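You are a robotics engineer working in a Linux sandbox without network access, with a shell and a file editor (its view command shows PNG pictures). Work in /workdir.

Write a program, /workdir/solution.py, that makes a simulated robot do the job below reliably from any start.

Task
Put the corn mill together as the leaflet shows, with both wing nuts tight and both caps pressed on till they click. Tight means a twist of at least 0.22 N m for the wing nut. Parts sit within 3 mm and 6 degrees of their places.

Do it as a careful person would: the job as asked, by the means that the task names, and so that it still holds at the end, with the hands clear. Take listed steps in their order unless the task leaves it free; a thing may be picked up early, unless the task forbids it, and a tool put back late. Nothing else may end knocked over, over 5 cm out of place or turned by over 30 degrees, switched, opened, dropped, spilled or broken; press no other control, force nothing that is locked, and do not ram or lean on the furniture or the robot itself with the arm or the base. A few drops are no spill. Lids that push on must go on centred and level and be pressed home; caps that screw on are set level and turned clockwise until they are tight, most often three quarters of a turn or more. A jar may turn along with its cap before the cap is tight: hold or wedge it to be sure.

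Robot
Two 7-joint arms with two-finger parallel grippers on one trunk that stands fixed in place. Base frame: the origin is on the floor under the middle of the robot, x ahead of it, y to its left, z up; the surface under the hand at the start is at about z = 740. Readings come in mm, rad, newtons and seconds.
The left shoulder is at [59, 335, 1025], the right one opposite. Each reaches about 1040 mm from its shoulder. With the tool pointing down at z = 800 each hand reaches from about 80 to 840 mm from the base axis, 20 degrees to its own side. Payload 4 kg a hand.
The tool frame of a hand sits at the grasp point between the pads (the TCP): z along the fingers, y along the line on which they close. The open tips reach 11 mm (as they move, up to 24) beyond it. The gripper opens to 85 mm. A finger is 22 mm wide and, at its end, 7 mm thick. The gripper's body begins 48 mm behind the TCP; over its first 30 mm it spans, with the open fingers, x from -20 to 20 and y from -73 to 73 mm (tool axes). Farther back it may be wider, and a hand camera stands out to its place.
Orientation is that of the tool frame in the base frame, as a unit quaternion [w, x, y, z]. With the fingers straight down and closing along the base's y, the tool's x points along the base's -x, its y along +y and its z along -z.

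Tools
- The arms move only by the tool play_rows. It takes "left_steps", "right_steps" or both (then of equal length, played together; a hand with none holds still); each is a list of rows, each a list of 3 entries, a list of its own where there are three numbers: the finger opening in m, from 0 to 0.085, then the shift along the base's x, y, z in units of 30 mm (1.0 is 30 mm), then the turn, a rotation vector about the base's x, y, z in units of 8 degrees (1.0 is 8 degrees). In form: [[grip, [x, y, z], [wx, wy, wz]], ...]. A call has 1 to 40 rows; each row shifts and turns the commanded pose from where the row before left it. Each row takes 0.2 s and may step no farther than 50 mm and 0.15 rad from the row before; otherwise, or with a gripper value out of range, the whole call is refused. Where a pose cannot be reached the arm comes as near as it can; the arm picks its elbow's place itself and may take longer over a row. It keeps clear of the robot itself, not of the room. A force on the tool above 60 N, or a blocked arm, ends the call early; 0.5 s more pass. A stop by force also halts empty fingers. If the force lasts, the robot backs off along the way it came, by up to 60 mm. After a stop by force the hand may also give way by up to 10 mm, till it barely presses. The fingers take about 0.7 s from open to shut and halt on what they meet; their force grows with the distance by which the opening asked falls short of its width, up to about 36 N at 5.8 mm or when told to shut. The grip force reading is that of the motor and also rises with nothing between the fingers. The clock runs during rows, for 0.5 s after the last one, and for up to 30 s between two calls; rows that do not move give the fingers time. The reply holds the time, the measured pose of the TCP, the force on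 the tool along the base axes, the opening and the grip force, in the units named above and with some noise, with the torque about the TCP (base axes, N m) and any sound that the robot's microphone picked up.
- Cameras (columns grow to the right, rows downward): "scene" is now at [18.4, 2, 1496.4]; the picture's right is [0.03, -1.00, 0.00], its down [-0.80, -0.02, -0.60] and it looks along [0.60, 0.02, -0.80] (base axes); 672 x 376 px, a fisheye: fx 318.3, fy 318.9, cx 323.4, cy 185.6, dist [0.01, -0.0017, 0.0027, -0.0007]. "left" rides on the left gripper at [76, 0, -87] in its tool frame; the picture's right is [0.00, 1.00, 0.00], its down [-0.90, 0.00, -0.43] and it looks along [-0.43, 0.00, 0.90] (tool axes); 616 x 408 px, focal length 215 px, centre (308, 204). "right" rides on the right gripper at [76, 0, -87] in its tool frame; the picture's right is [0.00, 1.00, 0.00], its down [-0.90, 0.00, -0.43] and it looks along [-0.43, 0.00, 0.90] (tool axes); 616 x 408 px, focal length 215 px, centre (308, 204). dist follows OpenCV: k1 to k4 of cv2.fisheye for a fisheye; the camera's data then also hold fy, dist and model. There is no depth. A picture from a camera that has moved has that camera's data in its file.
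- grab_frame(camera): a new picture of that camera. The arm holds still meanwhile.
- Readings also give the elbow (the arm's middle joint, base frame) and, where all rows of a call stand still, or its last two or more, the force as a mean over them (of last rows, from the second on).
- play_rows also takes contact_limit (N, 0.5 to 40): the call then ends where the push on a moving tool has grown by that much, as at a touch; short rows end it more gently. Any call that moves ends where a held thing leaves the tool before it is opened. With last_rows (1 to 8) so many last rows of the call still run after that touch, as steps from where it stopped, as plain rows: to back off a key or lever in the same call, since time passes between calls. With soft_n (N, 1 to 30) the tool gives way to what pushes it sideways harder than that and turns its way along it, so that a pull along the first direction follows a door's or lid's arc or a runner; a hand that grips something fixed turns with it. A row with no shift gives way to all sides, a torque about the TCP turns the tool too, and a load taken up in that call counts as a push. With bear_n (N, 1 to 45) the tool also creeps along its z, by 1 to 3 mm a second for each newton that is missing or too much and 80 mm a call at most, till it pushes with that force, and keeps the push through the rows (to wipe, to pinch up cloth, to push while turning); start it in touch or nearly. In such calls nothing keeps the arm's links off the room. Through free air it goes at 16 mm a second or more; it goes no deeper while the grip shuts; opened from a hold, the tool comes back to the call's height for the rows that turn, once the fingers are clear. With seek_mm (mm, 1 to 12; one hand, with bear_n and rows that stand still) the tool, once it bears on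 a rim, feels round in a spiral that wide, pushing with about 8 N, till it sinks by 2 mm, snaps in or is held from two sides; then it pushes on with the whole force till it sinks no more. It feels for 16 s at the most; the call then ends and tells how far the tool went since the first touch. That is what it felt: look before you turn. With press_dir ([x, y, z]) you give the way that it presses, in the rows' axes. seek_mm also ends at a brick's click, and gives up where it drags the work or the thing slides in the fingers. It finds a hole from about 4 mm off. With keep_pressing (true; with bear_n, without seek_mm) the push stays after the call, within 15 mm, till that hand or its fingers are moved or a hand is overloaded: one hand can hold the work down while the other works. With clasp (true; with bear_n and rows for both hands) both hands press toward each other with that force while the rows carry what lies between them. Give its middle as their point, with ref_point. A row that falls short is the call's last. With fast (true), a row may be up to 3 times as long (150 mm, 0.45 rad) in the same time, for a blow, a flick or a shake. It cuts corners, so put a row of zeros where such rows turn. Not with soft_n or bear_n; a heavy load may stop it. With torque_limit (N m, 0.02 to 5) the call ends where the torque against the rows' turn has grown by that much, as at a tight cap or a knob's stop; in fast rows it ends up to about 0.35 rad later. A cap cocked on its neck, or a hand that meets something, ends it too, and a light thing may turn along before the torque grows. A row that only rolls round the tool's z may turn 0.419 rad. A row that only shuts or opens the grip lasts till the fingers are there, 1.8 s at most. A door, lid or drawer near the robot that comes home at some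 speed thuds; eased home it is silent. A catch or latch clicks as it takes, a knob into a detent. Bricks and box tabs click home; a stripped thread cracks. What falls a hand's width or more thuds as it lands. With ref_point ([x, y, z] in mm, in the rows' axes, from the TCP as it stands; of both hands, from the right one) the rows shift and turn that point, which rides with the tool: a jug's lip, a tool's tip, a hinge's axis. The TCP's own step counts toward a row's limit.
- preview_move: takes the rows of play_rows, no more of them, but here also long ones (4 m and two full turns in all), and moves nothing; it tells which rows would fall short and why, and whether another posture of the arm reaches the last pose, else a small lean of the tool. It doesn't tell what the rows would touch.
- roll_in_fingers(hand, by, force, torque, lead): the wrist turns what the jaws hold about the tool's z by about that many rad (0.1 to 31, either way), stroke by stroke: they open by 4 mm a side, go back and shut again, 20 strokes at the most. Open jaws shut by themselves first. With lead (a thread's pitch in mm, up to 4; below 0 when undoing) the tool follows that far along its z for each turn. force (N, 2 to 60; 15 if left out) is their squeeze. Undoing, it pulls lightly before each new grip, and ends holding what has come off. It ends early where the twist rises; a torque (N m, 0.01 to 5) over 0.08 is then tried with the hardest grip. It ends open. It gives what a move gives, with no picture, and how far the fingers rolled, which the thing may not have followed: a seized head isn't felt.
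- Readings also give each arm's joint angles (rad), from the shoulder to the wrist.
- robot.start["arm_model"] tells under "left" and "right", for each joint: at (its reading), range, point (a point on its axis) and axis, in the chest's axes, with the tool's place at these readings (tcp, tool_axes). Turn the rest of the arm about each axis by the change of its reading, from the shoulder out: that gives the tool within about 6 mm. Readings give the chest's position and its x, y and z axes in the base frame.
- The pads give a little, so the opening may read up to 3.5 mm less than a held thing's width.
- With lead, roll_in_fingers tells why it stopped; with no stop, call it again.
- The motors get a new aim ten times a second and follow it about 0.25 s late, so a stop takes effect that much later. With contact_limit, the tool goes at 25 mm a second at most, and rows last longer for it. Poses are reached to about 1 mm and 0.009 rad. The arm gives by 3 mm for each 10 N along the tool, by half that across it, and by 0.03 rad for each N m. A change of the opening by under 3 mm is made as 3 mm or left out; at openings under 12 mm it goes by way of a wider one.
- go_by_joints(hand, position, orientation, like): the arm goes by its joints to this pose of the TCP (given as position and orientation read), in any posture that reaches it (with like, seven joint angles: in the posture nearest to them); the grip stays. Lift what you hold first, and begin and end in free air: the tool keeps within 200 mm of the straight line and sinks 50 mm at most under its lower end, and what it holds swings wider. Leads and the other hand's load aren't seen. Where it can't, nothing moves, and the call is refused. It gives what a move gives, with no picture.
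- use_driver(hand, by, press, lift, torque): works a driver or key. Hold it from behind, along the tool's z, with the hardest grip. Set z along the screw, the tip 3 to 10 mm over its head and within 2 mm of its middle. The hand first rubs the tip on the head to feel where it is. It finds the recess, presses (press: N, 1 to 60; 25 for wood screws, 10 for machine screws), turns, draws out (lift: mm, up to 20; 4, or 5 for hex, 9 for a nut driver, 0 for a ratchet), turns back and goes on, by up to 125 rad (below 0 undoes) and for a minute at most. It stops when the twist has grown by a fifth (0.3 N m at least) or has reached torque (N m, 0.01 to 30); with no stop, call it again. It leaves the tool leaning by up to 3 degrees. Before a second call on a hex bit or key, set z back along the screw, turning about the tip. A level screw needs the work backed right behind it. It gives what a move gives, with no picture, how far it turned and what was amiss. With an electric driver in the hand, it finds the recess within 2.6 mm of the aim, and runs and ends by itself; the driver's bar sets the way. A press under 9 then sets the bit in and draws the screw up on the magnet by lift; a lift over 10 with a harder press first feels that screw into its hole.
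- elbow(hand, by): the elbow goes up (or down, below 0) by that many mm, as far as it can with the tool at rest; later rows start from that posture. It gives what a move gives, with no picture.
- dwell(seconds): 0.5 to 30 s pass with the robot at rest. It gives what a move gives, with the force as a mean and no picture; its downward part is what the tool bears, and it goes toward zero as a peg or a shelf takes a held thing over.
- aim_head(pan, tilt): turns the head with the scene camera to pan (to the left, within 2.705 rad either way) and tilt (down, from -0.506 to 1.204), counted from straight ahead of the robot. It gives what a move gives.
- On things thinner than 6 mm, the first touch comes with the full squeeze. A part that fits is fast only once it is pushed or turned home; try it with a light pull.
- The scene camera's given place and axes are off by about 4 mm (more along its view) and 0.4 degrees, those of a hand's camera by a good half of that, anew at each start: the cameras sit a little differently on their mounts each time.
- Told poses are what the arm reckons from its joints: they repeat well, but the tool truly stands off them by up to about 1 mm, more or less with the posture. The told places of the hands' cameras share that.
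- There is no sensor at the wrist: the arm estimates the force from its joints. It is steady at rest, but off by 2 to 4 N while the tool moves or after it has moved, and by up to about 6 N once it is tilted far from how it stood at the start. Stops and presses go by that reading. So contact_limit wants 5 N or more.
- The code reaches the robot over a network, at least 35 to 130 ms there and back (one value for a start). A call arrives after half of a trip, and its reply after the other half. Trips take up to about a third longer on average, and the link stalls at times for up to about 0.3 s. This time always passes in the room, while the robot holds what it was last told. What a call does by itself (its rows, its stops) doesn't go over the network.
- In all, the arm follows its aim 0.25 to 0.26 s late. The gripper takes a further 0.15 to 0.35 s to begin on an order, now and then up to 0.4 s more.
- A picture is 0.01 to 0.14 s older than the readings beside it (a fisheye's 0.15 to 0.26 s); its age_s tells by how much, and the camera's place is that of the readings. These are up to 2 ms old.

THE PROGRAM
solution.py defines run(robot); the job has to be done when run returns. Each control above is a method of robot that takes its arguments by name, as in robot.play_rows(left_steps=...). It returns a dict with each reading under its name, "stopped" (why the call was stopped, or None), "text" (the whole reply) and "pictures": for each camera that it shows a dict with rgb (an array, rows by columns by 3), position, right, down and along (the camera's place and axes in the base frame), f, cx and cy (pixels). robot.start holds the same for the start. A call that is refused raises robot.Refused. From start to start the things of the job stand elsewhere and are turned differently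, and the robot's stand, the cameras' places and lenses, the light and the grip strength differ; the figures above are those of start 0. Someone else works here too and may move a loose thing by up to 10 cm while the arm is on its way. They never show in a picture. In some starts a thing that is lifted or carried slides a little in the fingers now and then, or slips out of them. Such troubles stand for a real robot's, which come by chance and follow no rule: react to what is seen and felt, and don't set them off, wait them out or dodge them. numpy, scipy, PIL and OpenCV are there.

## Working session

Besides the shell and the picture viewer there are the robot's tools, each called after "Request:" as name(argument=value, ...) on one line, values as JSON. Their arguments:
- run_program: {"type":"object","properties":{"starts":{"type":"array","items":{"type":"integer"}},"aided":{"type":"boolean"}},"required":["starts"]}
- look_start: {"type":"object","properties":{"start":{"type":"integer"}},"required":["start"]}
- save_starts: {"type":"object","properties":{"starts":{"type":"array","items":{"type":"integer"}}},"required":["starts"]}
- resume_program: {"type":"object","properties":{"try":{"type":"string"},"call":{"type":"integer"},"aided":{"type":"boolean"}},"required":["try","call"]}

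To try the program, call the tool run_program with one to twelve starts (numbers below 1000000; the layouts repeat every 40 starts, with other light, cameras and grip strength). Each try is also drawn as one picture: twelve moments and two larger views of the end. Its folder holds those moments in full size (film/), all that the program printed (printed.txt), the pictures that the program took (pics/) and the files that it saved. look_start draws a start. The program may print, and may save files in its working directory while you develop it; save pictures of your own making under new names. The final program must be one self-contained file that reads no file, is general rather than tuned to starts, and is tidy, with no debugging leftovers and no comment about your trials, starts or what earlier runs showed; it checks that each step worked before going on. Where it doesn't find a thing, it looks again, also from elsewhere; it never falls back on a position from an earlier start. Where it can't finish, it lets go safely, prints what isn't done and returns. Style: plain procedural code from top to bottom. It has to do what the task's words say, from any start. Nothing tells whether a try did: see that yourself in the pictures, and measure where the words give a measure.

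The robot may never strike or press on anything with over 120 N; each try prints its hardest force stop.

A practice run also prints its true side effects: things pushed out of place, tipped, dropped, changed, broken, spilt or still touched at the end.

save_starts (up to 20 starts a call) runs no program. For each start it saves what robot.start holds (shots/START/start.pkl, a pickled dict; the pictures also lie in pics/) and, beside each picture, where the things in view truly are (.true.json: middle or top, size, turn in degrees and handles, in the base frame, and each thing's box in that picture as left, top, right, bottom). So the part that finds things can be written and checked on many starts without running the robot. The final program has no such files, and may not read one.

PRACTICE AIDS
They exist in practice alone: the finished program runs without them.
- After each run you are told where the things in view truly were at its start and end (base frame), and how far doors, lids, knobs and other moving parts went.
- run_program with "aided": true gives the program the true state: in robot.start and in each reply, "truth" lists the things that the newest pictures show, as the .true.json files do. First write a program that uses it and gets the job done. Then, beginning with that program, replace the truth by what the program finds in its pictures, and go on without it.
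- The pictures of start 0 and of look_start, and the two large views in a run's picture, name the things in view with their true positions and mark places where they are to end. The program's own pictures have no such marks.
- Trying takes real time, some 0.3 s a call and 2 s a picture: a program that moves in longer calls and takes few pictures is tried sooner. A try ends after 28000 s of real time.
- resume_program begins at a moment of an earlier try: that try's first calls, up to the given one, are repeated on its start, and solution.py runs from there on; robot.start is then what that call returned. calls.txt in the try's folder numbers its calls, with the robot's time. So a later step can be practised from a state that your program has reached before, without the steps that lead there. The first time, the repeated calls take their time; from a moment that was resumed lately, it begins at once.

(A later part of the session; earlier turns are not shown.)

```bash
cd /workdir/dev; cat src/55_seek.py src/90_job.py src/50_survey.py; cat dbg.py lg st t_drop.py
```

```text
# ---------------------------------------------------------------- looking for a lost part

def views_of(job, place, distance):
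    """Views of a place from above and from three sides."""
    hands = sorted(SIDES, reverse=bool(place[1] < job['base']['pose'][1, 3]))
    views = []
    for hand, yaws in itertools.product(hands, ((180, 150, 210), (90, 60, 30), (270, 240, 0))):
        if hand == hands[0] or len(views) < 2:
            views += look_at(job, hand, place, distance, yaws) or look_at(job, hand, place, distance + 110, yaws)
    return views


def scene_of(job, *but):
    return [('mat', job['mat']), ('fixtures', job['mat']), *known_things(job, *but)]


def with_strays(job, thing, views, place, span, fits):
    """The fits of a part on the mat, together with those on its guide and on other things."""
    kind, seat, scene = thing['kind'], thing['seat'], scene_of(job)
    bare = [without_known(view, scene) for view in views]
    if seat is not None and length(seat[:2, 3] - place[:2]) < span:
        fits = [*fits, fit_on_guide(views, bare, kind, seat, scene[2:])]
        note('      on guide', *fits[-1])  # DBG
    if not fits or best_fit(fits)[0] < SURE:
        fits = fits + [(score - 0.1, frame) for score, frame in find_astray(views, bare, kind, place, span, scene)]
    return fits


def look_closer(job, thing, fit):
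    """A part's fit anew, by views from close by."""
    kind, place, known = thing['kind'], middle_of(thing['kind'], fit[1]), known_things(job)
    views = views_of(job, place, 160 + RADII[kind] + HEIGHTS[kind] / 2)
    if not views:
        return fit
    fit = fit_resting(views, kind, np.r_[place[:2], MAT], known, job['mat'], (0, *ROLLS.get(kind, ())))
    fits = [] if is_taken(middle_of(kind, fit[1]), known) else [fit]
    fits = with_strays(job, thing, views, place, 15 + max(RADII[kind], HEIGHTS[kind]) / 2, fits)
    note('      closer', [view['n'] for view in views], *fit, *best_fit([(0.0, fit[1]), *fits]))  # DBG
    return best_fit([(0.0, fit[1]), *fits])


def seek_again(job, thing):
    """Looks for a part that is not where it was: round that place, then all over the mat."""
    kind, last, fits, tried = thing['kind'], thing['pose'], [], []
    if last is not None:
        lose_sight(thing)
    places = [apply(job['mat'], [x, y, 0]) for x in (380, 190, 0, -190, -380) for y in (-150, 40)]
    if thing['last place'] is not None:
        near = np.r_[thing['last place'][:2], MAT]
        places = [near, *sorted(places, key=lambda place: length(place - near))]
    for count, place in enumerate(places):
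        views, guesses = views_of(job, place, 270 + HEIGHTS[kind]), []
        if views:
            guesses = find_parts(views, kind, 1, around(place, 175), known_things(job), job['mat'], ROLLS.get(kind))
            guesses = distinct_fits(kind, with_strays(job, thing, views, place, 135, guesses), 2)
        note('   seek', kind, place, [view['n'] for view in views], *guesses)  # DBG
        for score, frame in guesses:
            if score > max([FAIR - 0.1] + [fit[0] - 0.15 for fit in fits]) and not is_taken(middle_of(kind, frame), tried):
                score, frame = look_closer(job, thing, (score, frame))
                missed = last is not None and is_taken(middle_of(kind, frame), [(kind, last)])
                fits.append((score - 0.05 * len(thing['misses']) * missed, frame))
                tried.append((kind, frame))
        if fits and best_fit(fits)[0] > SURE - 0.1 - 0.02 * count:
            break
    if not fits or best_fit(fits)[0] < FAIR - 0.1:
        raise Trouble(f'the {kind} is not to be found')
    thing['pose'], thing['confirmed'] = best_fit(fits)[1], True
    if last is None or length(middle_of(kind, thing['pose']) - middle_of(kind, last)) > 4:
        thing['misses'] = []


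# ---------------------------------------------------------------- the job

MOST_MISHAPS = 5


def plan_fitting(job, thing, step):
    """The cost and grasp for bringing a part to its seat; a small one and the crank have to stand for that."""
    if is_lying(thing['pose']) and step.kind in (*SMALL, 'crank'):
        return np.inf, None
    seat, lift = seat_pose(job, step, step.seat), hover_height(job, step) - step.seat
    return plan_turning(job, thing, seat, spins_of(step.kind, step.key), lift)[:2]


def fetch(job, step):
    """Picks up a loose part for the step; tells which and with which hand, or with None if it has fallen home."""
    loose = [thing for thing in things_of(job, step.kind) if not thing['fitted']]
    for _ in range(14):
        for thing in loose:
            thing['seat'] = seat_pose(job, step, step.seat)
            unseen = all(other['pose'] is None for other in loose)
            if thing['pose'] is None and (unseen or thing['last place'] is not None):
                seek_again(job, thing)
            if has_fallen_home(thing):
                return thing, None
        plans = [(*plan_fitting(job, thing, step), thing) for thing in loose if thing['pose'] is not None]
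        _, grasp, thing = cheapest([plan for plan in plans if plan[2]['last place'] is not None] or plans)
        if grasp is None:
            rearrange(job, thing)
        elif pick(job, thing, grasp):
            return thing, grasp.hand
    raise Trouble(f'the {step.kind} could not be picked up')


def put_back(job, hand):
    """Sets the held part down: a small one in the open, else where it was taken from."""
    thing = job['loads'][hand]
    kind, goals = thing['kind'], [thing['taken from']]
    if kind in SMALL and not is_lying(goals[0]):
        goals = [pose(*spot, yaw) for spot in free_spots(job, kind) for yaw in range(0, 360, 30)] or goals
    costs = [seat_cost(job, hand, thing['hold'], goal @ inverse(thing['held']), goal, 40,
                       surroundings(job, thing, goal[:3, 3], MAT + 1)) for goal in goals]
    set_down(job, hand, goals[np.argmin(costs)] if min(costs) < np.inf else thing['taken from'])


def empty_hands(job):
    for hand in SIDES:
        if job['loads'][hand]:
            put_back(job, hand)


def place_part(job, step):
    """Brings the step's part to its seat."""
    if step.kind == 'pan':
        clear_round_mill(job)
    elif step.kind == CAPS[0]:
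        job['sounds'] = []
    elif step.on == 'crank':
        find_crank(job)
    elif on_loose_spindle(job, step):
        find_lean(job)
    thing, hand = fetch(job, step)
    checkpoint(job, step)  # DBG
    if hand:
        slide_on(job, hand, step)
        leave_on_seat(job, hand, step)
    else:
        count_as_fitted(job, step, thing)
    job['placed'].append(thing)


def check_last_part(job):
    """After a mishap in fastening a part, sees whether it is still on its seat."""
    thing = job['placed'][-1]
    kind, scene = thing['kind'], scene_of(job, thing)
    views = views_of(job, middle_of(kind, thing['pose']), 180)
    bare = [without_known(view, scene) for view in views]
    note('   last part', [view['n'] for view in views], *fit_on_guide(views, bare, kind, shifted(thing['pose'], -8 * UP), scene[2:]))  # DBG
    if views and fit_on_guide(views, bare, kind, shifted(thing['pose'], -8 * UP), scene[2:])[0] < FAIR - 0.1:
        lose_sight(job['placed'].pop())


def do_step(job):
    """Does the next step, or what is left of it."""
    step = STEPS[job['done']]
    empty_hands(job)
    checkpoint(job, step)  # DBG
    if len(job['placed']) > job['done'] and step.kind != 'crank':
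        check_last_part(job)
    if len(job['placed']) == job['done']:
        place_part(job, step)
    if step.kind == 'wing nut':
        screw_down(job, job['placed'][-1])
    elif step.kind in CAPS:
        snap_on(job, job['placed'][-1])
    if step.kind in ('crank', 'blue cap'):
        swing_crank(job)
    job['done'] += 1


def assemble(job):
    """Goes through the steps, with new tries after a mishap."""
    mishaps = collections.Counter()
    while job['done'] < len(STEPS):
        try:
            do_step(job)
        except Trouble as trouble:
            note('TROUBLE', trouble, photograph(job, job['at work'])['n'])  # DBG
            mishaps[job['done']] += 1
            if mishaps[job['done']] > MOST_MISHAPS:
                raise
            print(f'Trying again: {trouble}.')


def clear_hands(job):
    """Sets down what is still held and takes both hands away from the work."""
    try:
        empty_hands(job)
        for hand in SIDES:
            if job['arms'][hand]['rest'] is not None:
                park(job, hand)
    except (Trouble, job['robot'].Refused) as trouble:
        print(f'The hands are not clear: {trouble}.')


def run(robot):
    job = new_job(robot)
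    try:
        survey(job)
        assemble(job)
        print('The mill is together, both wing nuts are tight and both caps have clicked.')
    except (Trouble, robot.Refused) as trouble:
        print(f"Stopped: {trouble}. Not done: {', '.join(step.kind for step in STEPS[job['done']:])}.")
    clear_hands(job)


# ---------------------------------------------------------------- looking round

def things_of(job, kind):
    return [thing for thing in job['things'] if thing['kind'] == kind]


def look_at(job, hand, target, distance, yaws, slants=(10, 20, 30)):
    """A list with a view of target from the first easy pose, empty if there is none."""
    tools = [eye_pose(target, distance, SIDES[hand] * yaw, lean, slant)
             for yaw in yaws for slant in slants for lean in (0, -15, 15, -30, 30)
             if -30 < slant - lean - CAMERA_LEAN < 1]
    cloud = obstacles(job)
    tools = [tool for tool in tools if tool[2, 3] > MAT + 0.62 * distance and clearance(cloud, tool, 85) > 25]
    costs = [strain(job['arms'][hand], tool) + 0.05 * i for i, tool in enumerate(tools)]
    if min(costs, default=np.inf) == np.inf:
        return []
    use_hand(job, hand)
    goal = tools[np.argmin(costs)]
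    travel(job, hand, goal, None if job['loads'][hand] else 85.0)
    return [photograph(job, hand)] if length((tool_now(job, hand) - goal)[:3, 3]) < 60 else []


def look_round(job, target, distance):
    """Views of a point of the mill, slantwise from two sides that are about at a right angle."""
    views, side = [], 45
    for hand, _ in itertools.product(hands_in_turn(job), range(2)):
        if len(views) < 2:
            side = (yaw_of(views[0]['tool']) if views else side) + 90
            yaws = SIDES[hand] * (side + np.array([0, 180, -20, 160, 20, 200]))
            views += look_at(job, hand, target, distance, yaws, (40, 25))
    if not views:
        raise Trouble('no hand gets a view of the mill')
    return views


def facing_robot(frame):
    """Of a pose and its half turn, the one whose x points to the robot's right."""
    return frame @ pose(yaw=180 * (yaw_of(frame) > 0))


def find_base(job, views):
    """The base's rough pose from the views, or from new ones of the head's camera."""
    for pan in (0.15, -0.3, 0.6, None):
        for _, frame in find_parts(views, 'base', 1, (250, -450, 950, 550), []):
            return facing_robot(frame)
        if pan is not None:
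            ask(job, 'aim_head', pan=pan, tilt=0.95)
            views.append(make_view(ask(job, 'grab_frame', camera='scene')['pictures']['scene']))
    raise Trouble('the base of the mill is not in sight')


def look_over(job, hand):
    """Views of a hand's half of the mat; the base, seen from all round, corrects the camera's mount."""
    base = job['base']
    for _ in range(3):
        middle, wide, close = base['pose'][:3, 3], [], []
        for x, y in ((-150, 400), (40, 400), (40, 220), (-150, 220)):
            wide += look_at(job, hand, middle + [x, y * SIDES[hand], 0], 330, range(180, 0, -30))
        for yaw in (270, 180, 90, 0):
            close += look_at(job, hand, middle - [20, 0, 0], 330, yaw + np.array([0, 20, -20, 40]), (15, 5, 25, -5))
        if not close:
            break
        frame = facing_robot(fit_resting(close, 'base', middle, [], None)[1])
        mount, base['pose'] = fit_mount(wide + close, 'base', frame)
        views = [dict(view, camera=view['camera'] @ mount) for view in wide + close]
        matches = [match([view], 'base', base['pose']) for view in views]
        note('mount', hand, mount[:3, 3], turn_between(np.eye(4), mount), base['pose'], np.array(matches))  # DBG
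        if min(matches) > 0.3:
            job['mounts'][hand] = mount
            return views
        park(job, hand)
        base['pose'] = find_base(job, [])
    raise Trouble('the base of the mill cannot be measured')


def around(place, span):
    return (*(place[:2] - span), *(place[:2] + span))


def find_mat(views, base):
    frame = search(views[::2], 'mat', base, 120, 4, np.arange(-30, 30.1, 1.5), blur=2)
    return refine(views, 'mat', frame, [5, 5, 0, 0, 0, 2], reaches=(7, 5, 4, 3, 2, 2))


def survey(job):
    """Finds the base, calibrates the hand cameras on it and finds the loose parts."""
    job['things'] = [{'kind': kind, 'pose': None, 'fitted': kind == 'base',
                      'seat': None, 'last place': None, 'confirmed': False, 'misses': []}
                     for kind, look in LOOKS.items() for _ in range(look.count)]
    job['base'] = job['things'][0]
    pictures = job['robot'].start['pictures']
    views = [make_view(pictures['scene']), *(make_view(pictures[hand], tool_now(job, hand)) for hand in SIDES)]
    job['base']['pose'] = find_base(job, views)
    job['mat'] = find_mat(views, job['base']['pose'])
    choose_rests(job)
    views = look_over(job, 'right') + look_over(job, 'left')
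    job['mat'] = find_mat(views, job['base']['pose'])
    outline = apply(job['mat'], HULLS['mat'])[:, :2]
    region = (*(outline.min(0) - 90), *(outline.max(0) + 90))
    for kind in list(LOOKS)[1:]:
        fallen = () if kind in SLENDER else ROLLS.get(kind)
        fits = find_parts(views, kind, LOOKS[kind].count, region, known_things(job), job['mat'], fallen)
        for thing, (_, frame) in zip(things_of(job, kind), fits):
            thing['pose'] = frame
            note('found', kind, _, frame, middle_of(kind, inverse(job['mat']) @ frame))  # DBG


np.set_printoptions(precision=2, suppress=True, linewidth=200, legacy='1.25')
DBG = {'n': 0, 'calls': 0, 'last': {}, 't': 0}
KNOWN = ('t:', 'left_', 'right_', 'chest', 'head pan', 'left joints', 'right joints', 'stops so far', 'hardest press')


import copyreg
copyreg.pickle(Hold, lambda hold: (tuple, (list(hold),)))


def tilt_of(frame):
    return np.degrees(np.arccos(np.clip(frame[2, 2], -1, 1)))


def note(*a):
    def f(x):
        if isinstance(x, np.ndarray) and x.shape == (4, 4):
            return '<%.1f %.1f %.1f yaw %.1f tilt %.1f>' % (*x[:3, 3], heading_of(x), tilt_of(x))
        if isinstance(x, (float, np.floating)):
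            return '%.4g' % x
        if isinstance(x, tuple):
            return '(' + ' '.join(map(f, x)) + ')'
        return ' '.join(str(x).split()) if isinstance(x, np.ndarray) else str(x)
    with open('log.txt', 'a') as o:
        o.write(' '.join(map(f, a)) + '\n')


def spy(robot):
    class Spy:
        start = robot.start
        Refused = robot.Refused
        def __getattr__(self, name):
            def call(**k):
                r = getattr(robot, name)(**k)
                DBG['calls'] += 1
                DBG['last'] = r
                DBG['t'] = r.get('t', DBG['t'])
                return r
            return call
    return Spy()


def trace(job, control, arguments):
    r = job['reply']
    hand = arguments.get('hand') or ('left' if 'left_steps' in arguments or arguments.get('camera') == 'left' else 'right')
    options = {k: v for k, v in arguments.items() if not k.endswith('_steps') and k not in ('hand', 'camera', 'by')}
    with open('arm.txt', 'a') as o:
        o.write('%d %s %s %s %s\n' % (DBG['calls'], control, hand, ' '.join(map(str, r[hand + '_joint angles'])), ' '.join('%.0f' % v for v in (r[hand + '_elbow'] if job['mat'] is None else apply(inverse(job['mat']), r[hand + '_elbow'])))))
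    extra = [l for l in r['text'].split('\n') if l and not l.startswith(KNOWN) and (control != 'grab_frame' or 'heard' in l)]
    if options or extra or r['stopped']:
        note('    #%d' % DBG['calls'], r['t'], hand[0], ' '.join('%s=%s' % (k[:4], v) for k, v in options.items() if k not in ('press_dir', 'ref_point')), np.array(r[hand + '_position']), 'yaw %.1f' % yaw_of(tool_now(job, hand)), 'F', np.array(r[hand + '_force']), 'Tz', r[hand + '_torque'][2], 'gap', r[hand + '_finger_gap'], '|', ' / '.join(extra)[:300])


def keep(job, hand, picture, view):
    DBG['n'] += 1
    view['n'] = DBG['n']
    p = dict(picture, rgb=cv2.imencode('.png', picture['rgb'])[1])
    pickle.dump(dict(picture=p, hand=hand, tool=view['tool'], gap=view['gap'], mount=job['mounts'].get(hand, np.eye(4)), truth=DBG['last'].get('truth'), call=DBG['calls'],
                     things=[dict(t) for t in job['things']]), open('v%03d.pkl' % DBG['n'], 'wb'))


def checkpoint(job, step):
    i = job['done']
    tag = '%d%s' % (i, 'h' if any(job['loads'].values()) else '')
    DBG[tag] = DBG.get(tag, 0) + 1
    note('== step', tag, step.kind, 'call', DBG['calls'], 't', DBG['t'])
    pickle.dump(({k: v for k, v in job.items() if k not in ('robot', 'reply')}, i, DBG['calls'], DBG['n']), open('ck%s%s.pkl' % (tag, '_%d' % DBG[tag] if DBG[tag] > 1 else ''), 'wb'))
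#!/bin/bash
# lg [run] : short log
d=${1:-$(ls -d /workdir/runs/* | tail -1)}; [ -d "$d" ] || d=$(ls -d /workdir/runs/*$1 | tail -1)
grep -v -E "^   try|^found" $d/log.txt | sed -E 's/; the commanded pose.*//; s/stopped in row ([0-9]+) \((left|right) hand\)/STOP\1/; s/the force on the tool changed by as much as was asked/force/; s/the (left|right) tool went since the first touch/went/; s/ tilt 0.0//; s/ yaw -?0.0>/>/' | grep -v -E "cont=[0-9]+ .*\| $" | cut -c1-230
#!/bin/bash
# st RUN STEP [lines] : log of one step
/workdir/dev/lg $1 | awk -v s=$2 '/^== step/{on=($3==s||$3==s"h")} on' | head -${3:-30} | cut -c1-${W:-150}
import time, traceback
DROP = {'at': None, 't0': None, 'cpu': 0}
plain_ask, plain_seek = ask, seek_again
TRUE_NAMES = {'pan': 'masa pan', 'bed stone': 'furrowed bed stone', 'bush': 'bronze bush', 'spindle': 'steel spindle', 'worm': 'feed worm', 'hopper': 'corn hopper', 'tube': 'spacer tube', 'bridge': 'bridge bar', 'crank': 'crank arm', 'grip': 'wooden crank grip', 'black cap': 'black spindle cap', 'blue cap': 'blue grip cap'}


def ask(job, control, **a):
    hand = 'left' if 'left_steps' in a else 'right'
    if control == 'play_rows' and job['loads'][hand] and DROP['at'] is not None:
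        now = DBG['t'] + time.process_time() - DROP['cpu']
        DROP['t0'] = DROP['t0'] or now
        rows, k = a[hand + '_steps'], max(int((DROP['t0'] + DROP['at'] - now) / 0.2), 0)
        if k < len(rows):
            thing = job['loads'][hand]
            wide = min(thing['hold'].width + 14, 85) / 1000
            plain_ask(job, control, **{hand + '_steps': rows[:k] + [[wide, r[1], r[2]] for r in rows[k:k + 3]] + still_rows(wide * 1000, 2)})
            note('DROP', thing['kind'], round(DROP['at'], 1), middle_of(thing['kind'], inverse(job['base']['pose']) @ tool_now(job, hand) @ thing['held']), 'view', DBG['n'])
            DROP.update(at=None, t0=None)
            job['reply']['stopped'] = 'the held thing left the tool'
            return job['reply']
    reply = plain_ask(job, control, **a)
    DROP['cpu'] = time.process_time()
    if control == 'grab_frame':
        DROP.setdefault('truth', []).extend(reply.get('truth') or [])
    return reply


def true_state(job, thing):
    kind = thing['kind']
    twins = [middle_of(kind, t['pose']) for t in things_of(job, kind) if t is not thing and t['pose'] is not None]
    for t in DROP.get('truth', [])[::-1]:
        if t['name'] == TRUE_NAMES.get(kind, kind) and all(length(np.array(t['centre']) - p) > 9 for p in twins):
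            return t


def seek_again(job, thing):
    kind, first = thing['kind'], DBG['n']
    DROP.update(truth=[])
    try:
        plain_seek(job, thing)
    finally:
        t = true_state(job, thing)
        f = thing['pose']
        if not t:
            note('RESULT', kind, 'unseen', f is not None and (middle_of(kind, inverse(job['base']['pose']) @ f).round(), round(tilt_of(f))), 'views', DBG['n'] - first)
        else:
            c = np.array(t['centre'])
            tilts = [t['tilt']] + [180 - t['tilt']] * (kind in TWO_ENDED)
            word = 'MISSED' if f is None else 'good' if length(true_middle(kind, f) - c) < 4 and min(abs(tilt_of(f) - np.array(tilts))) < 12 else 'WRONG'
            note('RESULT', kind, word, apply(inverse(job['base']['pose']), c).round(), 'tilt', t['tilt'], 'views', DBG['n'] - first)


def true_middle(kind, frame):
    return apply(frame, (HULLS[kind].max(0) + HULLS[kind].min(0)) / 2)


def virtual_step(job, step):
    step = step._replace(on='base', x=step.x if step.on == 'base' else 0, seat=max(step.seat, 100), mouth=max(step.mouth, 100))
    loose = [t for t in things_of(job, step.kind) if not t['fitted'] and t['pose'] is not None and not t.get('used')]
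    if not loose:
        return
    thing = loose[0]; thing['used'] = True
    for _ in range(7):
        try:
            if thing['pose'] is None:
                seek_again(job, thing)
            _, grasp = plan_fitting(job, thing, step)
            if grasp is None:
                rearrange(job, thing)
            elif pick(job, thing, grasp):
                hand = grasp.hand
                travel(job, hand, tool_for(job, hand, step, easiest_spin(job, hand, step), hover_height(job, step)))
                if DROP['at'] is not None:
                    DROP['at'] = 0.01; set_grip(job, hand, 0.0)
                follow_load(job, hand, photograph(job, hand))
                t = true_state(job, thing)
                note('VIRTUAL OK', step.kind, t and ((np.array(t['centre']) - true_middle(step.kind, thing['pose'])).round(1), t['tilt']))
                return
        except Trouble as trouble:
            note('TROUBLE', trouble)
            checkpoint(job, step)
            if 'slipped' not in str(trouble):
                return


def run(robot):
    robot = spy(robot); job = new_job(robot)
    rng = np.random.default_rng(int(abs(sum(robot.start['left_position'])) * 10) + SEED)
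    survey(job)
    real = REAL
    for i, step in enumerate(STEPS):
        DROP.update(at=rng.uniform(*WHEN) if rng.random() < CHANCE.get(step.kind, CHANCE[None]) else None, t0=None)
        try:
            if real:
                for tries in range(4):
                    try:
                        do_step(job); break
                    except Trouble as trouble:
                        note('TROUBLE', trouble, photograph(job, job['at work'])['n'])
                        if tries > 1 and 'slipped' not in str(trouble) or 'found' in str(trouble): break
                if job['done'] == i:
                    note('GIVE UP', i); real = False
            elif DROP['at']:
                note('== step', i, step.kind, 'virtual call', DBG['calls'])
                job['done'] = i
                virtual_step(job, step)
        except Exception:
            note(traceback.format_exc()); real = False
        DROP['at'] = None
        try:
            empty_hands(job)
        except Exception:
            note(traceback.format_exc())
            for hand in SIDES:
                if job['loads'][hand]: let_go(job, hand, 50)
    print('END', real)
SEED, REAL, WHEN = 2, True, (0.5, 4.5)
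CHANCE = {None: 0.1, 'washer': 0.7, 'spindle': 1, 'crank': 1, 'bush': 0.4, 'worm': 0.6, 'grip': 0.6}
```

```bash
cd /workdir/dev; cat src/70_fit_on.py; ./lg 031_start53 | tail -12; W=200 ./st 028_start44 9 25
```

```text
# ---------------------------------------------------------------- fitting a part

# on: the part that guides it; x: where along that part; mouth and seat: heights over the
# base's foot at which its foot meets the guide and ends; key: between turns that fit.
Step = collections.namedtuple('Step', 'kind on x mouth seat key')
STEPS = [
    Step('pan', 'base', 0, 24, 16, 0),
    Step('bed stone', 'base', 0, 32, 24, 0),
    Step('bush', 'bed stone', 0, 62, 50, 0),
    Step('spindle', 'bush', 0, 70, 48, 90),
    Step('runner stone', 'spindle', 0, 168, 48, 90),
    Step('worm', 'spindle', 0, 192, 88, 0),
    Step('hopper', 'runner stone', 0, 86, 72, 0),
    Step('tube', 'base', -POST_X, 165, 16, 0),
    Step('tube', 'base', POST_X, 165, 16, 0),
    Step('bridge', 'spindle', 0, 192, 138, 180),
    Step('bush', 'spindle', 0, 192, 136, 0),
    Step('washer', 'base', -POST_X, 165, 148.5, 0),
    Step('washer', 'base', POST_X, 165, 148.5, 0),
    Step('wing nut', 'base', -POST_X, 165, 157.2, 0),
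    Step('wing nut', 'base', POST_X, 165, 157.2, 0),
    Step('crank', 'spindle', 0, 192, 160, 90),
    Step('black cap', 'spindle', 0, 192, 182, 0),
    Step('grip', 'crank', PIN_X, 236, 182, 0),
    Step('blue cap', 'crank', PIN_X, 236, 226, 0),
]


def fitted_things(job, *kinds):
    return [thing for thing in job['things'] if thing['fitted'] and thing['kind'] in kinds]


def guide_of(job, step):
    return min(fitted_things(job, step.on), key=lambda thing: thing['pose'][2, 3])


def on_loose_spindle(job, step):
    """Till its upper bush is in, the spindle can lean."""
    return step.on == 'spindle' and len(fitted_things(job, 'bush')) < 2


def seat_pose(job, step, height):
    """The upright pose on the guide at a height over the base's foot.

    A part meets a leaning spindle at its tip, and then draws it upright.
    """
    guide, base = guide_of(job, step)['pose'] @ pose(step.x), job['base']['pose']
    place = apply(guide, (base[2, 3] + height - guide[2, 3]) * UP)
    if on_loose_spindle(job, step):
        share = np.interp(step.mouth - height, (17, 22), (1, 0))
        place = share * apply(guide, HEIGHTS['spindle'] * UP) + (1 - share) * base[:3, 3]
    turn = wrap(yaw_of(guide) - yaw_of(base), 90) if step.on == 'spindle' and HOLDS[step.kind].swing else 0
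    return pose(*place[:2], base[2, 3] + height, yaw_of(base) + turn)


def hover_height(job, step):
    """The height over the base's foot at which the part is clear of all that is under it."""
    mill = [apply(thing['pose'], HULLS[thing['kind']]) for thing in fitted_things(job, *LOOKS)]
    seat = seat_pose(job, step, step.mouth)
    cloud = apply(inverse(seat), np.vstack(mill))
    cloud = cloud[(cloud[:, 2] > 0) & (length(cloud[:, :2]) < RADII[step.kind] + 6)]
    under = [point[2] for point in cloud if depth_within(point, step.kind, np.eye(4)) > -6]
    return step.mouth + max(under, default=0) + 20


def carry_along(things, before, after):
    for thing in things:
        thing['pose'] = after @ inverse(before) @ thing['pose']


def measure_group(job, things, views, slack, followers=()):
    """Fits things that move as one, the first of them setting the axes, and moves followers along."""
    (kind, frame), *riders = [(thing['kind'], thing['pose']) for thing in things]
    fitted = refine(views, kind, frame, slack, known_things(job, *things), frame, riders=riders)
    note('   measured', kind, views[-1]['n'], apply(fitted, [PIN_X * (kind == 'crank'), 0, HEIGHTS[kind]]) - apply(frame, [PIN_X * (kind == 'crank'), 0, HEIGHTS[kind]]), fitted if kind == 'base' else inverse(job['base']['pose']) @ fitted, round(match(views, kind, fitted, known_things(job, *things)), 2))  # DBG
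    carry_along(followers or things, frame, fitted)


def measure_base(job, views):
    measure_group(job, fitted_things(job, 'base', 'bridge'), views, [1, 1, 0, 0, 0, 0.3], fitted_things(job, *LOOKS))


def find_lean(job):
    """Looks at the loose spindle with an empty hand, and measures how it leans in its lower bush."""
    spindle, pivot = things_of(job, 'spindle')[0], 10
    views = look_round(job, apply(spindle['pose'], 115 * UP), 230)
    measure_base(job, views)
    upright = pose(*job['base']['pose'][:2, 3], spindle['pose'][2, 3], yaw_of(spindle['pose']))
    line = np.arange(-0.25, 0.25, 0.004)
    slopes, scores = np.array(list(itertools.product(line, line, [0]))), 0
    for view in views:
        edges = visible_edges(view, 'spindle', upright, known_things(job, spindle))
        scores += edge_scores(view, edges, upright, slopes[:, None] * (edges[:, 2:3] - pivot), 0.8)
    spindle['pose'] = turned(upright, np.degrees(np.cross(UP, slopes[scores.argmax()])), apply(upright, pivot * UP))
    note('   lean', [view['n'] for view in views], slopes[scores.argmax()][:2] * 133, match(views, 'spindle', spindle['pose'], known_things(job, spindle)), match(views, 'spindle', upright, known_things(job, spindle)))  # DBG


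def crank_group(job):
    return fitted_things(job, 'crank', 'grip', 'blue cap')


def measure_crank(job, views):
    measure_group(job, crank_group(job), views, [0.5, 0.5, 0.3, 0.7, 0.5, 1.5])


def find_crank(job):
    """Looks at the crank with an empty hand, and measures how it is turned."""
    group = crank_group(job)
    views = look_round(job, apply(group[0]['pose'], [26, 0, 25]), 260)
    measure_base(job, views)
    frame = group[0]['pose']
    level = pose(*job['base']['pose'][:2, 3], frame[2, 3], yaw_of(frame))
    carry_along(group, frame, search(views, 'crank', level, 0, 1, range(-60, 61, 2), known_things(job, *group)))
    measure_crank(job, views)


def measure_mill(job, step, views):
    """Measures the mill, then the part of it that guides the next one."""
    guide = guide_of(job, step)
    measure_base(job, views)
    if step.on == 'crank':
        measure_crank(job, views)
    elif step.on == 'spindle':
        if not on_loose_spindle(job, step):
            measure_group(job, [guide], views, [0.1, 0.1, 0, 0.3, 0.3, 3])
    elif step.on != 'base':
        measure_group(job, [guide], views, [0.7, 0.7, 0, 0, 0, 0])
    elif step.x:
        post = guide['pose'] @ pose(step.x)
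        frame = refine(views, 'post', post, [0.5, 0.5, 0, 0, 0, 0], known_things(job, guide), reaches=(2, 1.5, 1.5))
        note('   post', (frame - post)[:2, 3], round(match(views, 'post', frame, known_things(job, guide)), 2))  # DBG
        carry_along(fitted_things(job, *LOOKS), post, frame)


def mill_has_moved(job, hand, views):
    """If the views do not show the base in its place, looks for it from higher up."""
    frame, others = job['base']['pose'], known_things(job, job['base'])
    if match(views, 'base', refine_resting(views, 'base', frame, others, 1), others) > 0.2:
        return False
    views = [view for yaws in ((180, 150, 210), (90, 60, 30)) for view in look_at(job, hand, frame[:3, 3], 520, yaws)]
    if not views:
        return True
    found = search(views, 'base', frame, 120, 4, range(-40, 41, 2), blur=1.6)
    found = refine_resting(views, 'base', found, [])
    note('   mill moved?', found, (found - frame)[:2, 3], match(views, 'base', found), match(views, 'base', frame))  # DBG
    if match(views, 'base', found) > match(views, 'base', frame) + 0.1:
        carry_along(fitted_things(job, *LOOKS), frame, found)
    return True


def follow_load(job, hand, view, floor=TABLE):
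    """Checks that the part is still in the fingers, and if it has slid (down to floor at most) or tipped."""
    thing, tool = job['loads'][hand], view['tool']
    if not is_holding(job, hand, thing['hold']):
        lose_load(job, hand)
    kind, frame, views, others = thing['kind'], tool @ thing['held'], [dict(view, load=[])], known_things(job)
    most = np.clip(lowest(kind, frame) - floor + 1.5, 1, 16)
    stayed, slid = (search(views, kind, frame, 0, 1, others=others, lifts=lifts, blur=0.5)
                    for lifts in (np.arange(-1, 1.1, 0.5), np.arange(6, -most, -0.5)))
    note('   load', view['n'], 'slide', (slid - frame)[2, 3], 'gain', round(match(views, kind, slid, others) - match(views, kind, stayed, others), 2), 'SLID' * int(match(views, kind, slid, others) > match(views, kind, stayed, others) + 0.17))  # DBG
    if match(views, kind, slid, others) > match(views, kind, stayed, others) + 0.17:
        thing['slid'] = max(thing['slid'] + frame[2, 3] - slid[2, 3], 0.0)
        frame = slid
    if RADII[kind] > 45 or kind in SLENDER and thing['hold'].along:
        slack, pads = [2, 0.2, 1, 3, 3, 2 * bool(LOOKS[kind].period)], pose(*apply(tool, [0, 0, 18]), yaw_of(tool))
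        tipped = refine(views, kind, frame, slack, others, pads, (8, 7, 6, 5, 4, 3, 3, 2, 2))
        if match(views, kind, tipped, others) > match(views, kind, frame, others) + 0.1:
            note('   TIPPED', turn_between(frame, tipped), (tipped - frame)[:3, 3], match(views, kind, tipped, others), match(views, kind, frame, others))  # DBG
            frame = tipped
    thing['pose'], thing['held'] = frame, inverse(tool) @ frame


def load_pose(job, hand):
    return tool_now(job, hand) @ job['loads'][hand]['held']


def load_height(job, hand):
    return load_pose(job, hand)[2, 3] - job['base']['pose'][2, 3]


def tool_for(job, hand, step, spin, height):
    """The tool's pose that has the held part on its guide at a height."""
    return seat_pose(job, step, height) @ pose(yaw=spin) @ inverse(job['loads'][hand]['held'])


def easiest_spin(job, hand, step):
    """The held part's turn against its seat that suits the hand best."""
    thing, seat = job['loads'][hand], seat_pose(job, step, step.seat)
    cloud = surroundings(job, thing, seat[:3, 3], seat[2, 3] + max(thing['hold'].low, 1))
    lift, costs = hover_height(job, step) - step.seat, spins_of(step.kind, step.key or 5)
    for spin in costs:
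        tool = tool_for(job, hand, step, spin, step.seat)
        costs[spin] += seat_cost(job, hand, thing['hold'], tool, seat, lift, cloud)
        costs[spin] += abs(wrap(yaw_of(tool) - yaw_of(tool_now(job, hand)))) / 900
    if min(costs.values()) == np.inf:
        thing['misses'].append(yaw_of(thing['taken from'] @ inverse(thing['held'])))
        raise Trouble(f'the {step.kind} sits badly in the fingers')
    return min(costs, key=costs.get)


def bring_over(job, hand, step):
    """Brings the part over its place and measures both; returns its turn against the seat's own."""
    for checked in (False, True):
        spin = easiest_spin(job, hand, step)
        tool, views = tool_for(job, hand, step, spin, hover_height(job, step)), []
        if step.on == 'crank':
            travel(job, hand, side_look(job, hand, tool, gap_now(job, hand), (75, -75)))
            views.append(photograph(job, hand))
        if not travel(job, hand, tool):
            raise Trouble('the hand did not get over the mill')
        views.append(photograph(job, hand))
        follow_load(job, hand, views[-1])
        if checked or not mill_has_moved(job, hand, views):
            measure_mill(job, step, views)
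            return spin


def end_height(step):
    """A washer is let go early, since the finger tips stand out under it."""
    return step.seat + 7 * (step.kind == 'washer')


def is_down(job, hand, step):
    """A part that sinks past its seat has gone down beside its guide."""
    off = length((load_pose(job, hand) - seat_pose(job, step, step.seat))[:2, 3])
    least = step.seat - job['loads'][hand]['slid'] - (3.5 if step.kind == 'blue cap' else 7)
    return least < load_height(job, hand) < end_height(step) + 3 and off < 4.5


def lower(job, hand, step, spin, keep_aside=0):
    """Lowers the part along its guide till it bears on something, coming back to the guide's axis."""
    end = end_height(step)
    least = end - (9 if step.on == 'crank' else 5) - job['loads'][hand]['slid']
    for _ in range(4):
        start = load_height(job, hand)
        aside = (job['aims'][hand] - tool_for(job, hand, step, spin, start))[:3, 3] * [1, 1, 0]
        heights = np.r_[np.arange(start - 3, end + 4, -3), np.arange(min(start - 1, end + 4), least, -1), least]
        path = [shifted(tool_for(job, hand, step, spin, height), aside * share)
                for height, share in zip(heights, np.linspace(1, keep_aside, len(heights)))]
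        stopped = play(job, hand, rows_along([job['aims'][hand], *path], job['grip'][hand]), contact_limit=9)
        note('   lower', step.seat, '->', round(load_height(job, hand), 1), (load_pose(job, hand) - seat_pose(job, step, load_height(job, hand)))[:2, 3])  # DBG
        if not stopped or is_down(job, hand, step) or load_height(job, hand) > start - 1.5:
            return


def peck(job, hand, step, spin):
    """Tries places round the aim, lifting between them, so that the crank is not dragged along."""
    for angle in range(0, 360, 90):
        if not is_down(job, hand, step):
            rise(job, hand, step.mouth + 4 - load_height(job, hand))
            move(job, hand, shifted(tool_for(job, hand, step, spin, step.mouth + 4), 1.3 * pose(yaw=angle)[:3, 0]))
            lower(job, hand, step, spin, keep_aside=1)
    return is_down(job, hand, step)


def twist(job, hand, swing):
    """Turns the held part to and fro under a light push till its square drops in."""
    height, start = load_height(job, hand), yaw_of(job['aims'][hand])
    for end in np.repeat([swing, -swing, 0], 2):
        aim, middle = job['aims'][hand], load_pose(job, hand)[:3, 3]
        turn = wrap(start + end - yaw_of(aim))
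        if abs(turn) > 2 and load_height(job, hand) > height - 4:
            turns = np.linspace(0, turn, min(int(abs(turn) / 2) + 2, 41))
            path = [turned(aim, part * UP, middle) for part in turns]
            bear(job, hand, 8, rows_along(path, job['grip'][hand]), torque_limit=0.3)
    return wrap(yaw_of(job['aims'][hand]) - start)


def work_down(job, hand, step, spin):
    """Takes the part down its guide, feeling its way where it catches; tells if it got to its seat."""
    move(job, hand, tool_for(job, hand, step, spin, hover_height(job, step) - 14))
    catches, swing = 0, HOLDS[step.kind].swing
    while catches < 2:
        height = load_height(job, hand)
        lower(job, hand, step, spin)
        follow_load(job, hand, photograph(job, hand), job['base']['pose'][2, 3] + step.seat)
        if step.kind == 'blue cap':
            return peck(job, hand, step, spin)
        if not is_down(job, hand, step) and swing:
            spin += twist(job, hand, min(swing * (1 + 2 * catches), 50))
        if not is_down(job, hand, step):
            bear(job, hand, 10, seek_mm=4)
            note('   sought', round(load_height(job, hand), 1), (load_pose(job, hand) - seat_pose(job, step, load_height(job, hand)))[:2, 3])  # DBG
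        if is_down(job, hand, step):
            return True
        catches += load_height(job, hand) > height - 3
    return False


def set_true(job, hand, step):
    """Brings a part that can still shift on its seat back to the mill's axis, and square with the base."""
    frame, base = load_pose(job, hand), job['base']['pose']
    turn = wrap(yaw_of(base) - yaw_of(frame), step.key) if step.key else 0
    shift = (base - frame)[:3, 3] * [1, 1, 0] * (step.kind != 'crank')
    note('   true', shift[:2], turn)  # DBG
    if abs(turn) > 1.5 or length(shift) > 1.5:
        rise(job, hand, 2)
        glide(job, hand, shifted(turned(job['aims'][hand], turn * UP, frame[:3, 3]), shift), 6, contact_limit=15)
        descend(job, hand, shifted(job['aims'][hand], -2 * UP))


def slide_on(job, hand, step):
    """Threads the held part on its guide and takes it down to its seat; a firm guide is tried twice."""
    for _ in range(1 if on_loose_spindle(job, step) else 2):
        if work_down(job, hand, step, bring_over(job, hand, step)):
            if step.kind in ('runner stone', 'worm', 'hopper', 'crank'):
                set_true(job, hand, step)
            return
        rise(job, hand, hover_height(job, step) - load_height(job, hand), 6)
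    raise Trouble(f'the {step.kind} does not go down')


def is_on_seat(job, hand, step, thing):
    """Measures the mill with its new part; if that does not show from above, looks from the sides."""
    over = job['aims'][hand]
    for offsets in ((), (80,), (-80,)):
        if offsets:
            travel(job, hand, side_look(job, hand, over, gap_now(job, hand), offsets))
        views, others = [photograph(job, hand)], known_things(job, thing)
        measure_mill(job, step, views)
        if step.kind != 'bridge':
            lean = 1.0 * (step.kind == 'spindle')
            measure_group(job, [thing], views, [0.7, 0.7, 0, lean, lean, 2 * bool(LOOKS[step.kind].period)])
        frame = search(views, step.kind, thing['pose'], 1, 1, others=others, lifts=range(-2, 3), blur=0.5)
        note('   home', views[0]['n'], likeness(views, step.kind, frame, others))  # DBG
        if likeness(views, step.kind, frame, others) > 0.35:
            return True
    return False


def count_as_fitted(job, step, thing):
    """Gives a part the pose of its seat; a loose spindle stands as the part on it does."""
    guide = guide_of(job, step)
    frame = pose(*seat_pose(job, step, step.seat)[:3, 3], yaw_of(thing['pose']))
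    if step.on == 'crank':
        frame[:3, :3] = guide['pose'][:3, :3]
    if on_loose_spindle(job, step):
        driver = frame if step.kind == 'runner stone' else guide['pose']
        guide['pose'] = pose(*frame[:2, 3], guide['pose'][2, 3], yaw_of(driver))
    thing['pose'], thing['fitted'] = frame, True


def has_fallen_home(thing):
    """If a part that slipped out of the fingers is seen to sit on its seat."""
    if thing['pose'] is None:
        return False
    kind, off = thing['kind'], (thing['pose'] - thing['seat'])[:3, 3]
    aside, high, lean = (2, 2, 2.5) if RADII[kind] > 45 else (3, 5, 12)
    return length(off[:2]) < aside and abs(off[2]) < high and thing['pose'][2, 2] > np.cos(np.radians(lean))


def leave_on_seat(job, hand, step):
    """Lets the part go and sees that it is home."""
    thing = job['loads'][hand]
    count_as_fitted(job, step, thing)
    let_go(job, hand, 25)
    if not is_on_seat(job, hand, step, thing):
        lose_sight(thing)
        raise Trouble(f'the {step.kind} is not on its seat')
    rise(job, hand, max(hover_height(job, step) - step.seat - 25, 10), 25)
   sight washer [202] 0.73 [0.42] <620.7 -108.0 757.0> [ 3.15 -4.61 0. ]
    #617 1326 r  [ 625. -108.8 872.7] yaw -178.2 F [-1.8 -3.4 2.3] Tz 0.04 gap 22.1 | STOP10: the force on the tool passed its limit at 106 N (the readings are from after the stop)
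   sight washer [203] 0.83 [0.48] <616.2 -103.7 757.0> [-4.48 4.22 0. ]
    #620 1332 r  [ 619.7 -104.4 878.7] yaw -178.8 F [-2.3 -2.6 8.3] Tz 0.07 gap 22.4 | STOP11: the force on the tool passed its limit at 94 N (the readings are from after the stop)
   sight washer [204] 0.76 [0.44] <618.2 -103.2 757.0> [2.02 0.57 0. ]
    #623 1338 r  [ 619.5 -103. 878.9] yaw -179.1 F [-5.2 -0.6 7.8] Tz 0.03 gap 22.8 | STOP11: the force on the tool passed its limit at 74 N (the readings are from after the stop)
   sight washer [205] 0.82 [0.48] <619.1 -104.5 757.0> [ 0.86 -1.29 0. ]
    #626 1344 r  [ 622.6 -105.5 875.8] yaw -178.9 F [-2.6 -3. 4.9] Tz -0.04 gap 22.4 | STOP10: the force on the tool passed its limit at 82 N (the readings are from after the stop)
   sight washer [206] 0.83 [0.48] <616.7 -103.7 757.0> [-2.37 0.76 0. ]
    #629 1349 r  [ 619.6 -104. 876.2] yaw -178.6 F [-2.9 -2.9 6.5] Tz -0.01 gap 22.4 | STOP11: the force on the tool passed its limit at 76 N (the readings are from after the stop)
   sight washer [207] 0.76 [0.44] <616.3 -103.1 757.0> [-0.4 0.58 0. ]
    #632 1355 r  [ 620. -104.1 875.6] yaw -178.6 F [-2.6 -2.4 7.6] Tz 0.12 gap 22.4 | STOP11: the force on the tool passed its limit at 80 N (the readings are from after the stop)
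== step 9 bridge call 362 t 849.7
   measured base 123 [-0.56 -1.4 0. ] <460.8 148.3 750.0 yaw -87.4> 0.61
   lean [122, 123] [0.8 0.27] 0.2381 0.2216
   plan bridge inf None None
   plan bridge inf None None
   plan bush 2.203 (right 22 347.5 0 0 42) <340.6 281.6 750.0 yaw -30.0>
   sight bush [124] 1.04 [0.68] <351.1 178.2 750.0> [0.98 0.61 0. ]
      askew bush 0.9791 0.9769 0.761 <351.3 177.9 750.6 yaw 0.0 tilt 1.0>
   sight bush [124, 125] 0.98 [0.68 0.61] <351.2 178.0 750.0> [ 0.13 -0.15 0. ]
   gripped bush 126 21.1 moved [0.56 0.39 0. ] held [-0.19 0.54 36.7 ] 0.44
   load 127 slide 0 gain 0 
   plan bridge inf None None
   plan bridge inf None None
TROUBLE no hand can bring the bridge to its place 128
== step 9 bridge call 383 t 882.4
   measured base 130 [-0.18 -0.1 0. ] <460.6 148.2 750.0 yaw -87.5> 0.59
   lean [129, 130] [0.8 0.27] 0.2425 0.2406
   seek bridge [293.19 119.68 750. ] [131, 132, 133] (1.075 <292.9 119.1 757.0 yaw 92.7>)
      closer [134, 135, 136] 0.8651 <292.9 119.0 757.0 yaw 92.7> 0.8651 <292.9 119.0 757.0 yaw 92.7 tilt 0.0>
RESULT bridge good [ 21. -168. 12.] tilt 0 views 6
   plan bridge inf None None
   plan bridge inf None None
TROUBLE no hand can bring the bridge to its place 137
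== step 9 bridge call 407 t 938.5
   measured base 139 [0.06 0.11 0. ] <460.7 148.3 750.0 yaw -87.6> 0.59
```

```bash
cd /workdir/dev; cat core.py; cat t4.py; cat t16.py; ls /workdir/runs | tail -30 | tr '\n' ' '; df -h /workdir | tail -1
```

```text
import glob,os,sys,pickle,time
for f in sorted(glob.glob('/workdir/dev/src/*.py')): exec(compile(open(f).read(),f,'exec'))
np.set_printoptions(precision=2,suppress=True,linewidth=160)
NAMES={'corn mill base':'base','masa pan':'pan','furrowed bed stone':'bed stone','bronze bush':'bush','steel spindle':'spindle','runner stone':'runner stone','feed worm':'worm','corn hopper':'hopper','spacer tube':'tube','bridge bar':'bridge','washer':'washer','crank arm':'crank','wooden crank grip':'grip','wing nut':'wing nut','black spindle cap':'black cap','blue grip cap':'blue cap'}
def true_things(ts):
    out={}
    for t in ts:
        k=NAMES.get(t['name'],t['name']);f=pose(*t['centre'][:2],t['foot_top_z'][0],t['yaw'])
        if k=='crank': f=f@pose(-(HULLS[k][:,0].max()+HULLS[k][:,0].min())/2)
        out.setdefault((k,tuple(t['centre'])),(k,f))
    return list(out.values())
def ld(f): return pickle.load(open(f,'rb'))
def crop(view,kind,frame,others=(),size=260,draw=True,label=None,pad=1.25,g=.6):
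    px=project(view,apply(frame,HULLS[kind]));c=(px.max(0)+px.min(0))/2;w=min(600,max((px.max(0)-px.min(0)).max()*pad,40));s=size/w
    M=np.array([[-s,0,size/2+s*c[0]],[0,-s,size/2+s*c[1]]])
    im=cv2.warpAffine(np.float32(view['rgb'])/16,M,(size,size),flags=cv2.INTER_CUBIC);im=(np.clip(im/max(60,np.percentile(im,99.5)),0,1)**g*255).astype(np.uint8)[:,:,::-1].copy()
    if draw:
        for u in edge_pixels(view,visible_edges(view,kind,frame,others),frame)[0]@M[:,:2].T+M[:,2]: cv2.circle(im,tuple((u*8).round().astype(int)),7,(255,255,0),-1,cv2.LINE_AA,3)
    cv2.putText(im,label or kind,(3,12),0,.42,(0,255,255),1);return im
def sheet(ims,cols=6,out='/tmp/m.png'):
    ims=list(ims)
    while len(ims)%cols: ims.append(ims[0]*0)
    cv2.imwrite(out,np.vstack([np.hstack(ims[i:i+cols]) for i in range(0,len(ims),cols)]))
def lv(d,n,mount=None):
    r=ld(f'{d}/v{n:03d}.pkl');p=dict(r['picture'],rgb=cv2.imdecode(r['picture']['rgb'],1))
    v=make_view(p,r['tool'],r['gap'],r['mount'] if mount is None else mount);v.update(n=n,hand=r['hand'],truth=r['truth'],things=r['things'],call=r['call']);return v
def rundir(s): return sorted(glob.glob(f'/workdir/runs/*_start{s}'))[-1]
import json
def start_truth(s): return true_things(sum([json.load(open(f))['things'] for f in glob.glob(f'/workdir/shots/{s}/pics/*.true.json')],[]))
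def start_views(s):
    d=ld(f'/workdir/shots/{s}/start.pkl');return [make_view(d['pictures']['scene'])]+[make_view(d['pictures'][h],tool_now({'reply':d},h)) for h in SIDES]
L=[]
def tilt_of(f): return np.degrees(np.arccos(np.clip(f[2,2],-1,1)))
def note(*a): L.append(a)
# t4.py RUN... : plans all steps offline from a run's survey
from core import *
class R: pass
def sim_job(r):
    f='/workdir/runs/%s/ck0.pkl'%r
    old=ld(f)[0] if os.path.exists(f) and not os.path.exists('/tmp/job_%s.pkl'%r) else ld('/tmp/job_%s.pkl'%r)
    job=dict(old)
    for a in job['arms'].values(): a.setdefault('neighbour',np.zeros((0,3)))
    for t in job['things']: t.update({'misses':[],'seat':None,'confirmed':False,'last place':None})
    if os.environ.get('SEED'):
        rng=np.random.default_rng(int(os.environ['SEED'])*100+int(r.split('start')[1]));b=job['base']['pose']
        M=pose(rng.uniform(455,745),rng.uniform(-10,200),MAT,rng.uniform(-97,-83))@inverse(b);job['mat']=M@job['mat']
        for t in job['things']: t['pose']=M@t['pose']
    choose_rests(job);return job
if __name__=='__main__':
  import core
  for s in sys.argv[1:]:
    job=sim_job(s);out=[];t0=time.time()
    def pk(job,t,g): out.append('[%s %s lean %d'%(t['kind'][:5],g.hand[0],g.lean));job['_']=t;job['_g']=inverse(t['pose'])@grasp_pose(t['kind'],t['pose'],g);return True
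    def sd(job,h,goal): job['_']['pose']=goal;out.append('-> %d roll %d]'%(lean_of(goal@job['_g']),roll_of(goal)))
    core.pick=pk;core.set_down=sd
    clear_round_mill(job)
    for st in STEPS:
        for _ in range(4):
            c,p,t=min([(*plan_fitting(job,t,st),t) for t in things_of(job,st.kind) if not t['fitted']],key=lambda a:a[0])
            if p: break
            try: rearrange(job,t)
            except Trouble: break
        if not p or c>5.5: out.append(st.kind[:5]+(':NONE' if not p else ':%s%d/%.0f'%(p.hand[0],p.lean,c)))
        if p: job['at work']=p[0]
        t['pose']=seat_pose(job,st,st.seat);t['fitted']=True
        if st.kind in('wing nut',)+CAPS:
            try: out.append('%d'%length(easiest_slant(job,apply(t['pose'],15*UP))[1]))
            except Trouble: out.append('X')
    print(s,job['base']['pose'][:2,3].round(),' '.join(out),round(time.time()-t0),'s',flush=True)
# offline planning for the drop cases
from core import *
import core
C=ld('cases027.pkl')
for i in map(int,sys.argv[1:]):
    c=C[i];V=[lv(c['d'],n) for n in c.get('close') or c['sets'][-1]];t0=time.time();k=c['kind']
    job=ld(c['d']+'/ck0.pkl')[0];job['things']=V[0]['things'];scene=scene_of(job);B=[without_known(v,scene) for v in V]
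    t=[t for t in things_of(job,k) if t['pose'] is None][0];t['misses']=[]
    st=[s for s in STEPS if s.kind==k][len(fitted_things(job,k))]
    if not fitted_things(job,st.on): st=st._replace(on='base',x=0)
    s,t['pose']=best_fit(find_astray(V,B,k,c['c'],25,scene)+[fit_on_guide(V,B,k,seat_pose(job,st,st.seat),scene[2:])]);out=['%.2f tilt %d/%d'%(s,tilt_of(t['pose']),c['tilt'])]
    def pk(job,t,g): out.append('[%s %s lean %d'%(t['kind'][:5],g.hand[0],g.lean));job['_']=t;job['_g']=inverse(t['pose'])@grasp_pose(t['kind'],t['pose'],g);return True
    def sd(job,h,goal): job['_']['pose']=goal;out.append('-> %d roll %d]'%(lean_of(goal@job['_g']),roll_of(goal)))
    core.pick=pk;core.set_down=sd
    for _ in range(4):
        cost,p=plan_fitting(job,t,st)
        if p: break
        try: rearrange(job,t)
        except Trouble: break
    print(i,k,c['rel'],*out,p and '%s %d cost %.1f'%(p.hand,p.lean,cost),'%ds'%(time.time()-t0),flush=True)
024_start9 025_start0 026_start11 027_start10 027_start12 027_start13 027_start14 027_start15 027_start16 027_start17 027_start18 027_start2 027_start3 027_start7 027_start8 028_start40 028_start41 028_start42 028_start44 028_start45 028_start46 028_start47 028_start49 028_start51 028_start53 028_start56 028_start59 029_start53 030_start53 031_start53 /dev/vda        252G  8.7G   73G  11% /
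```

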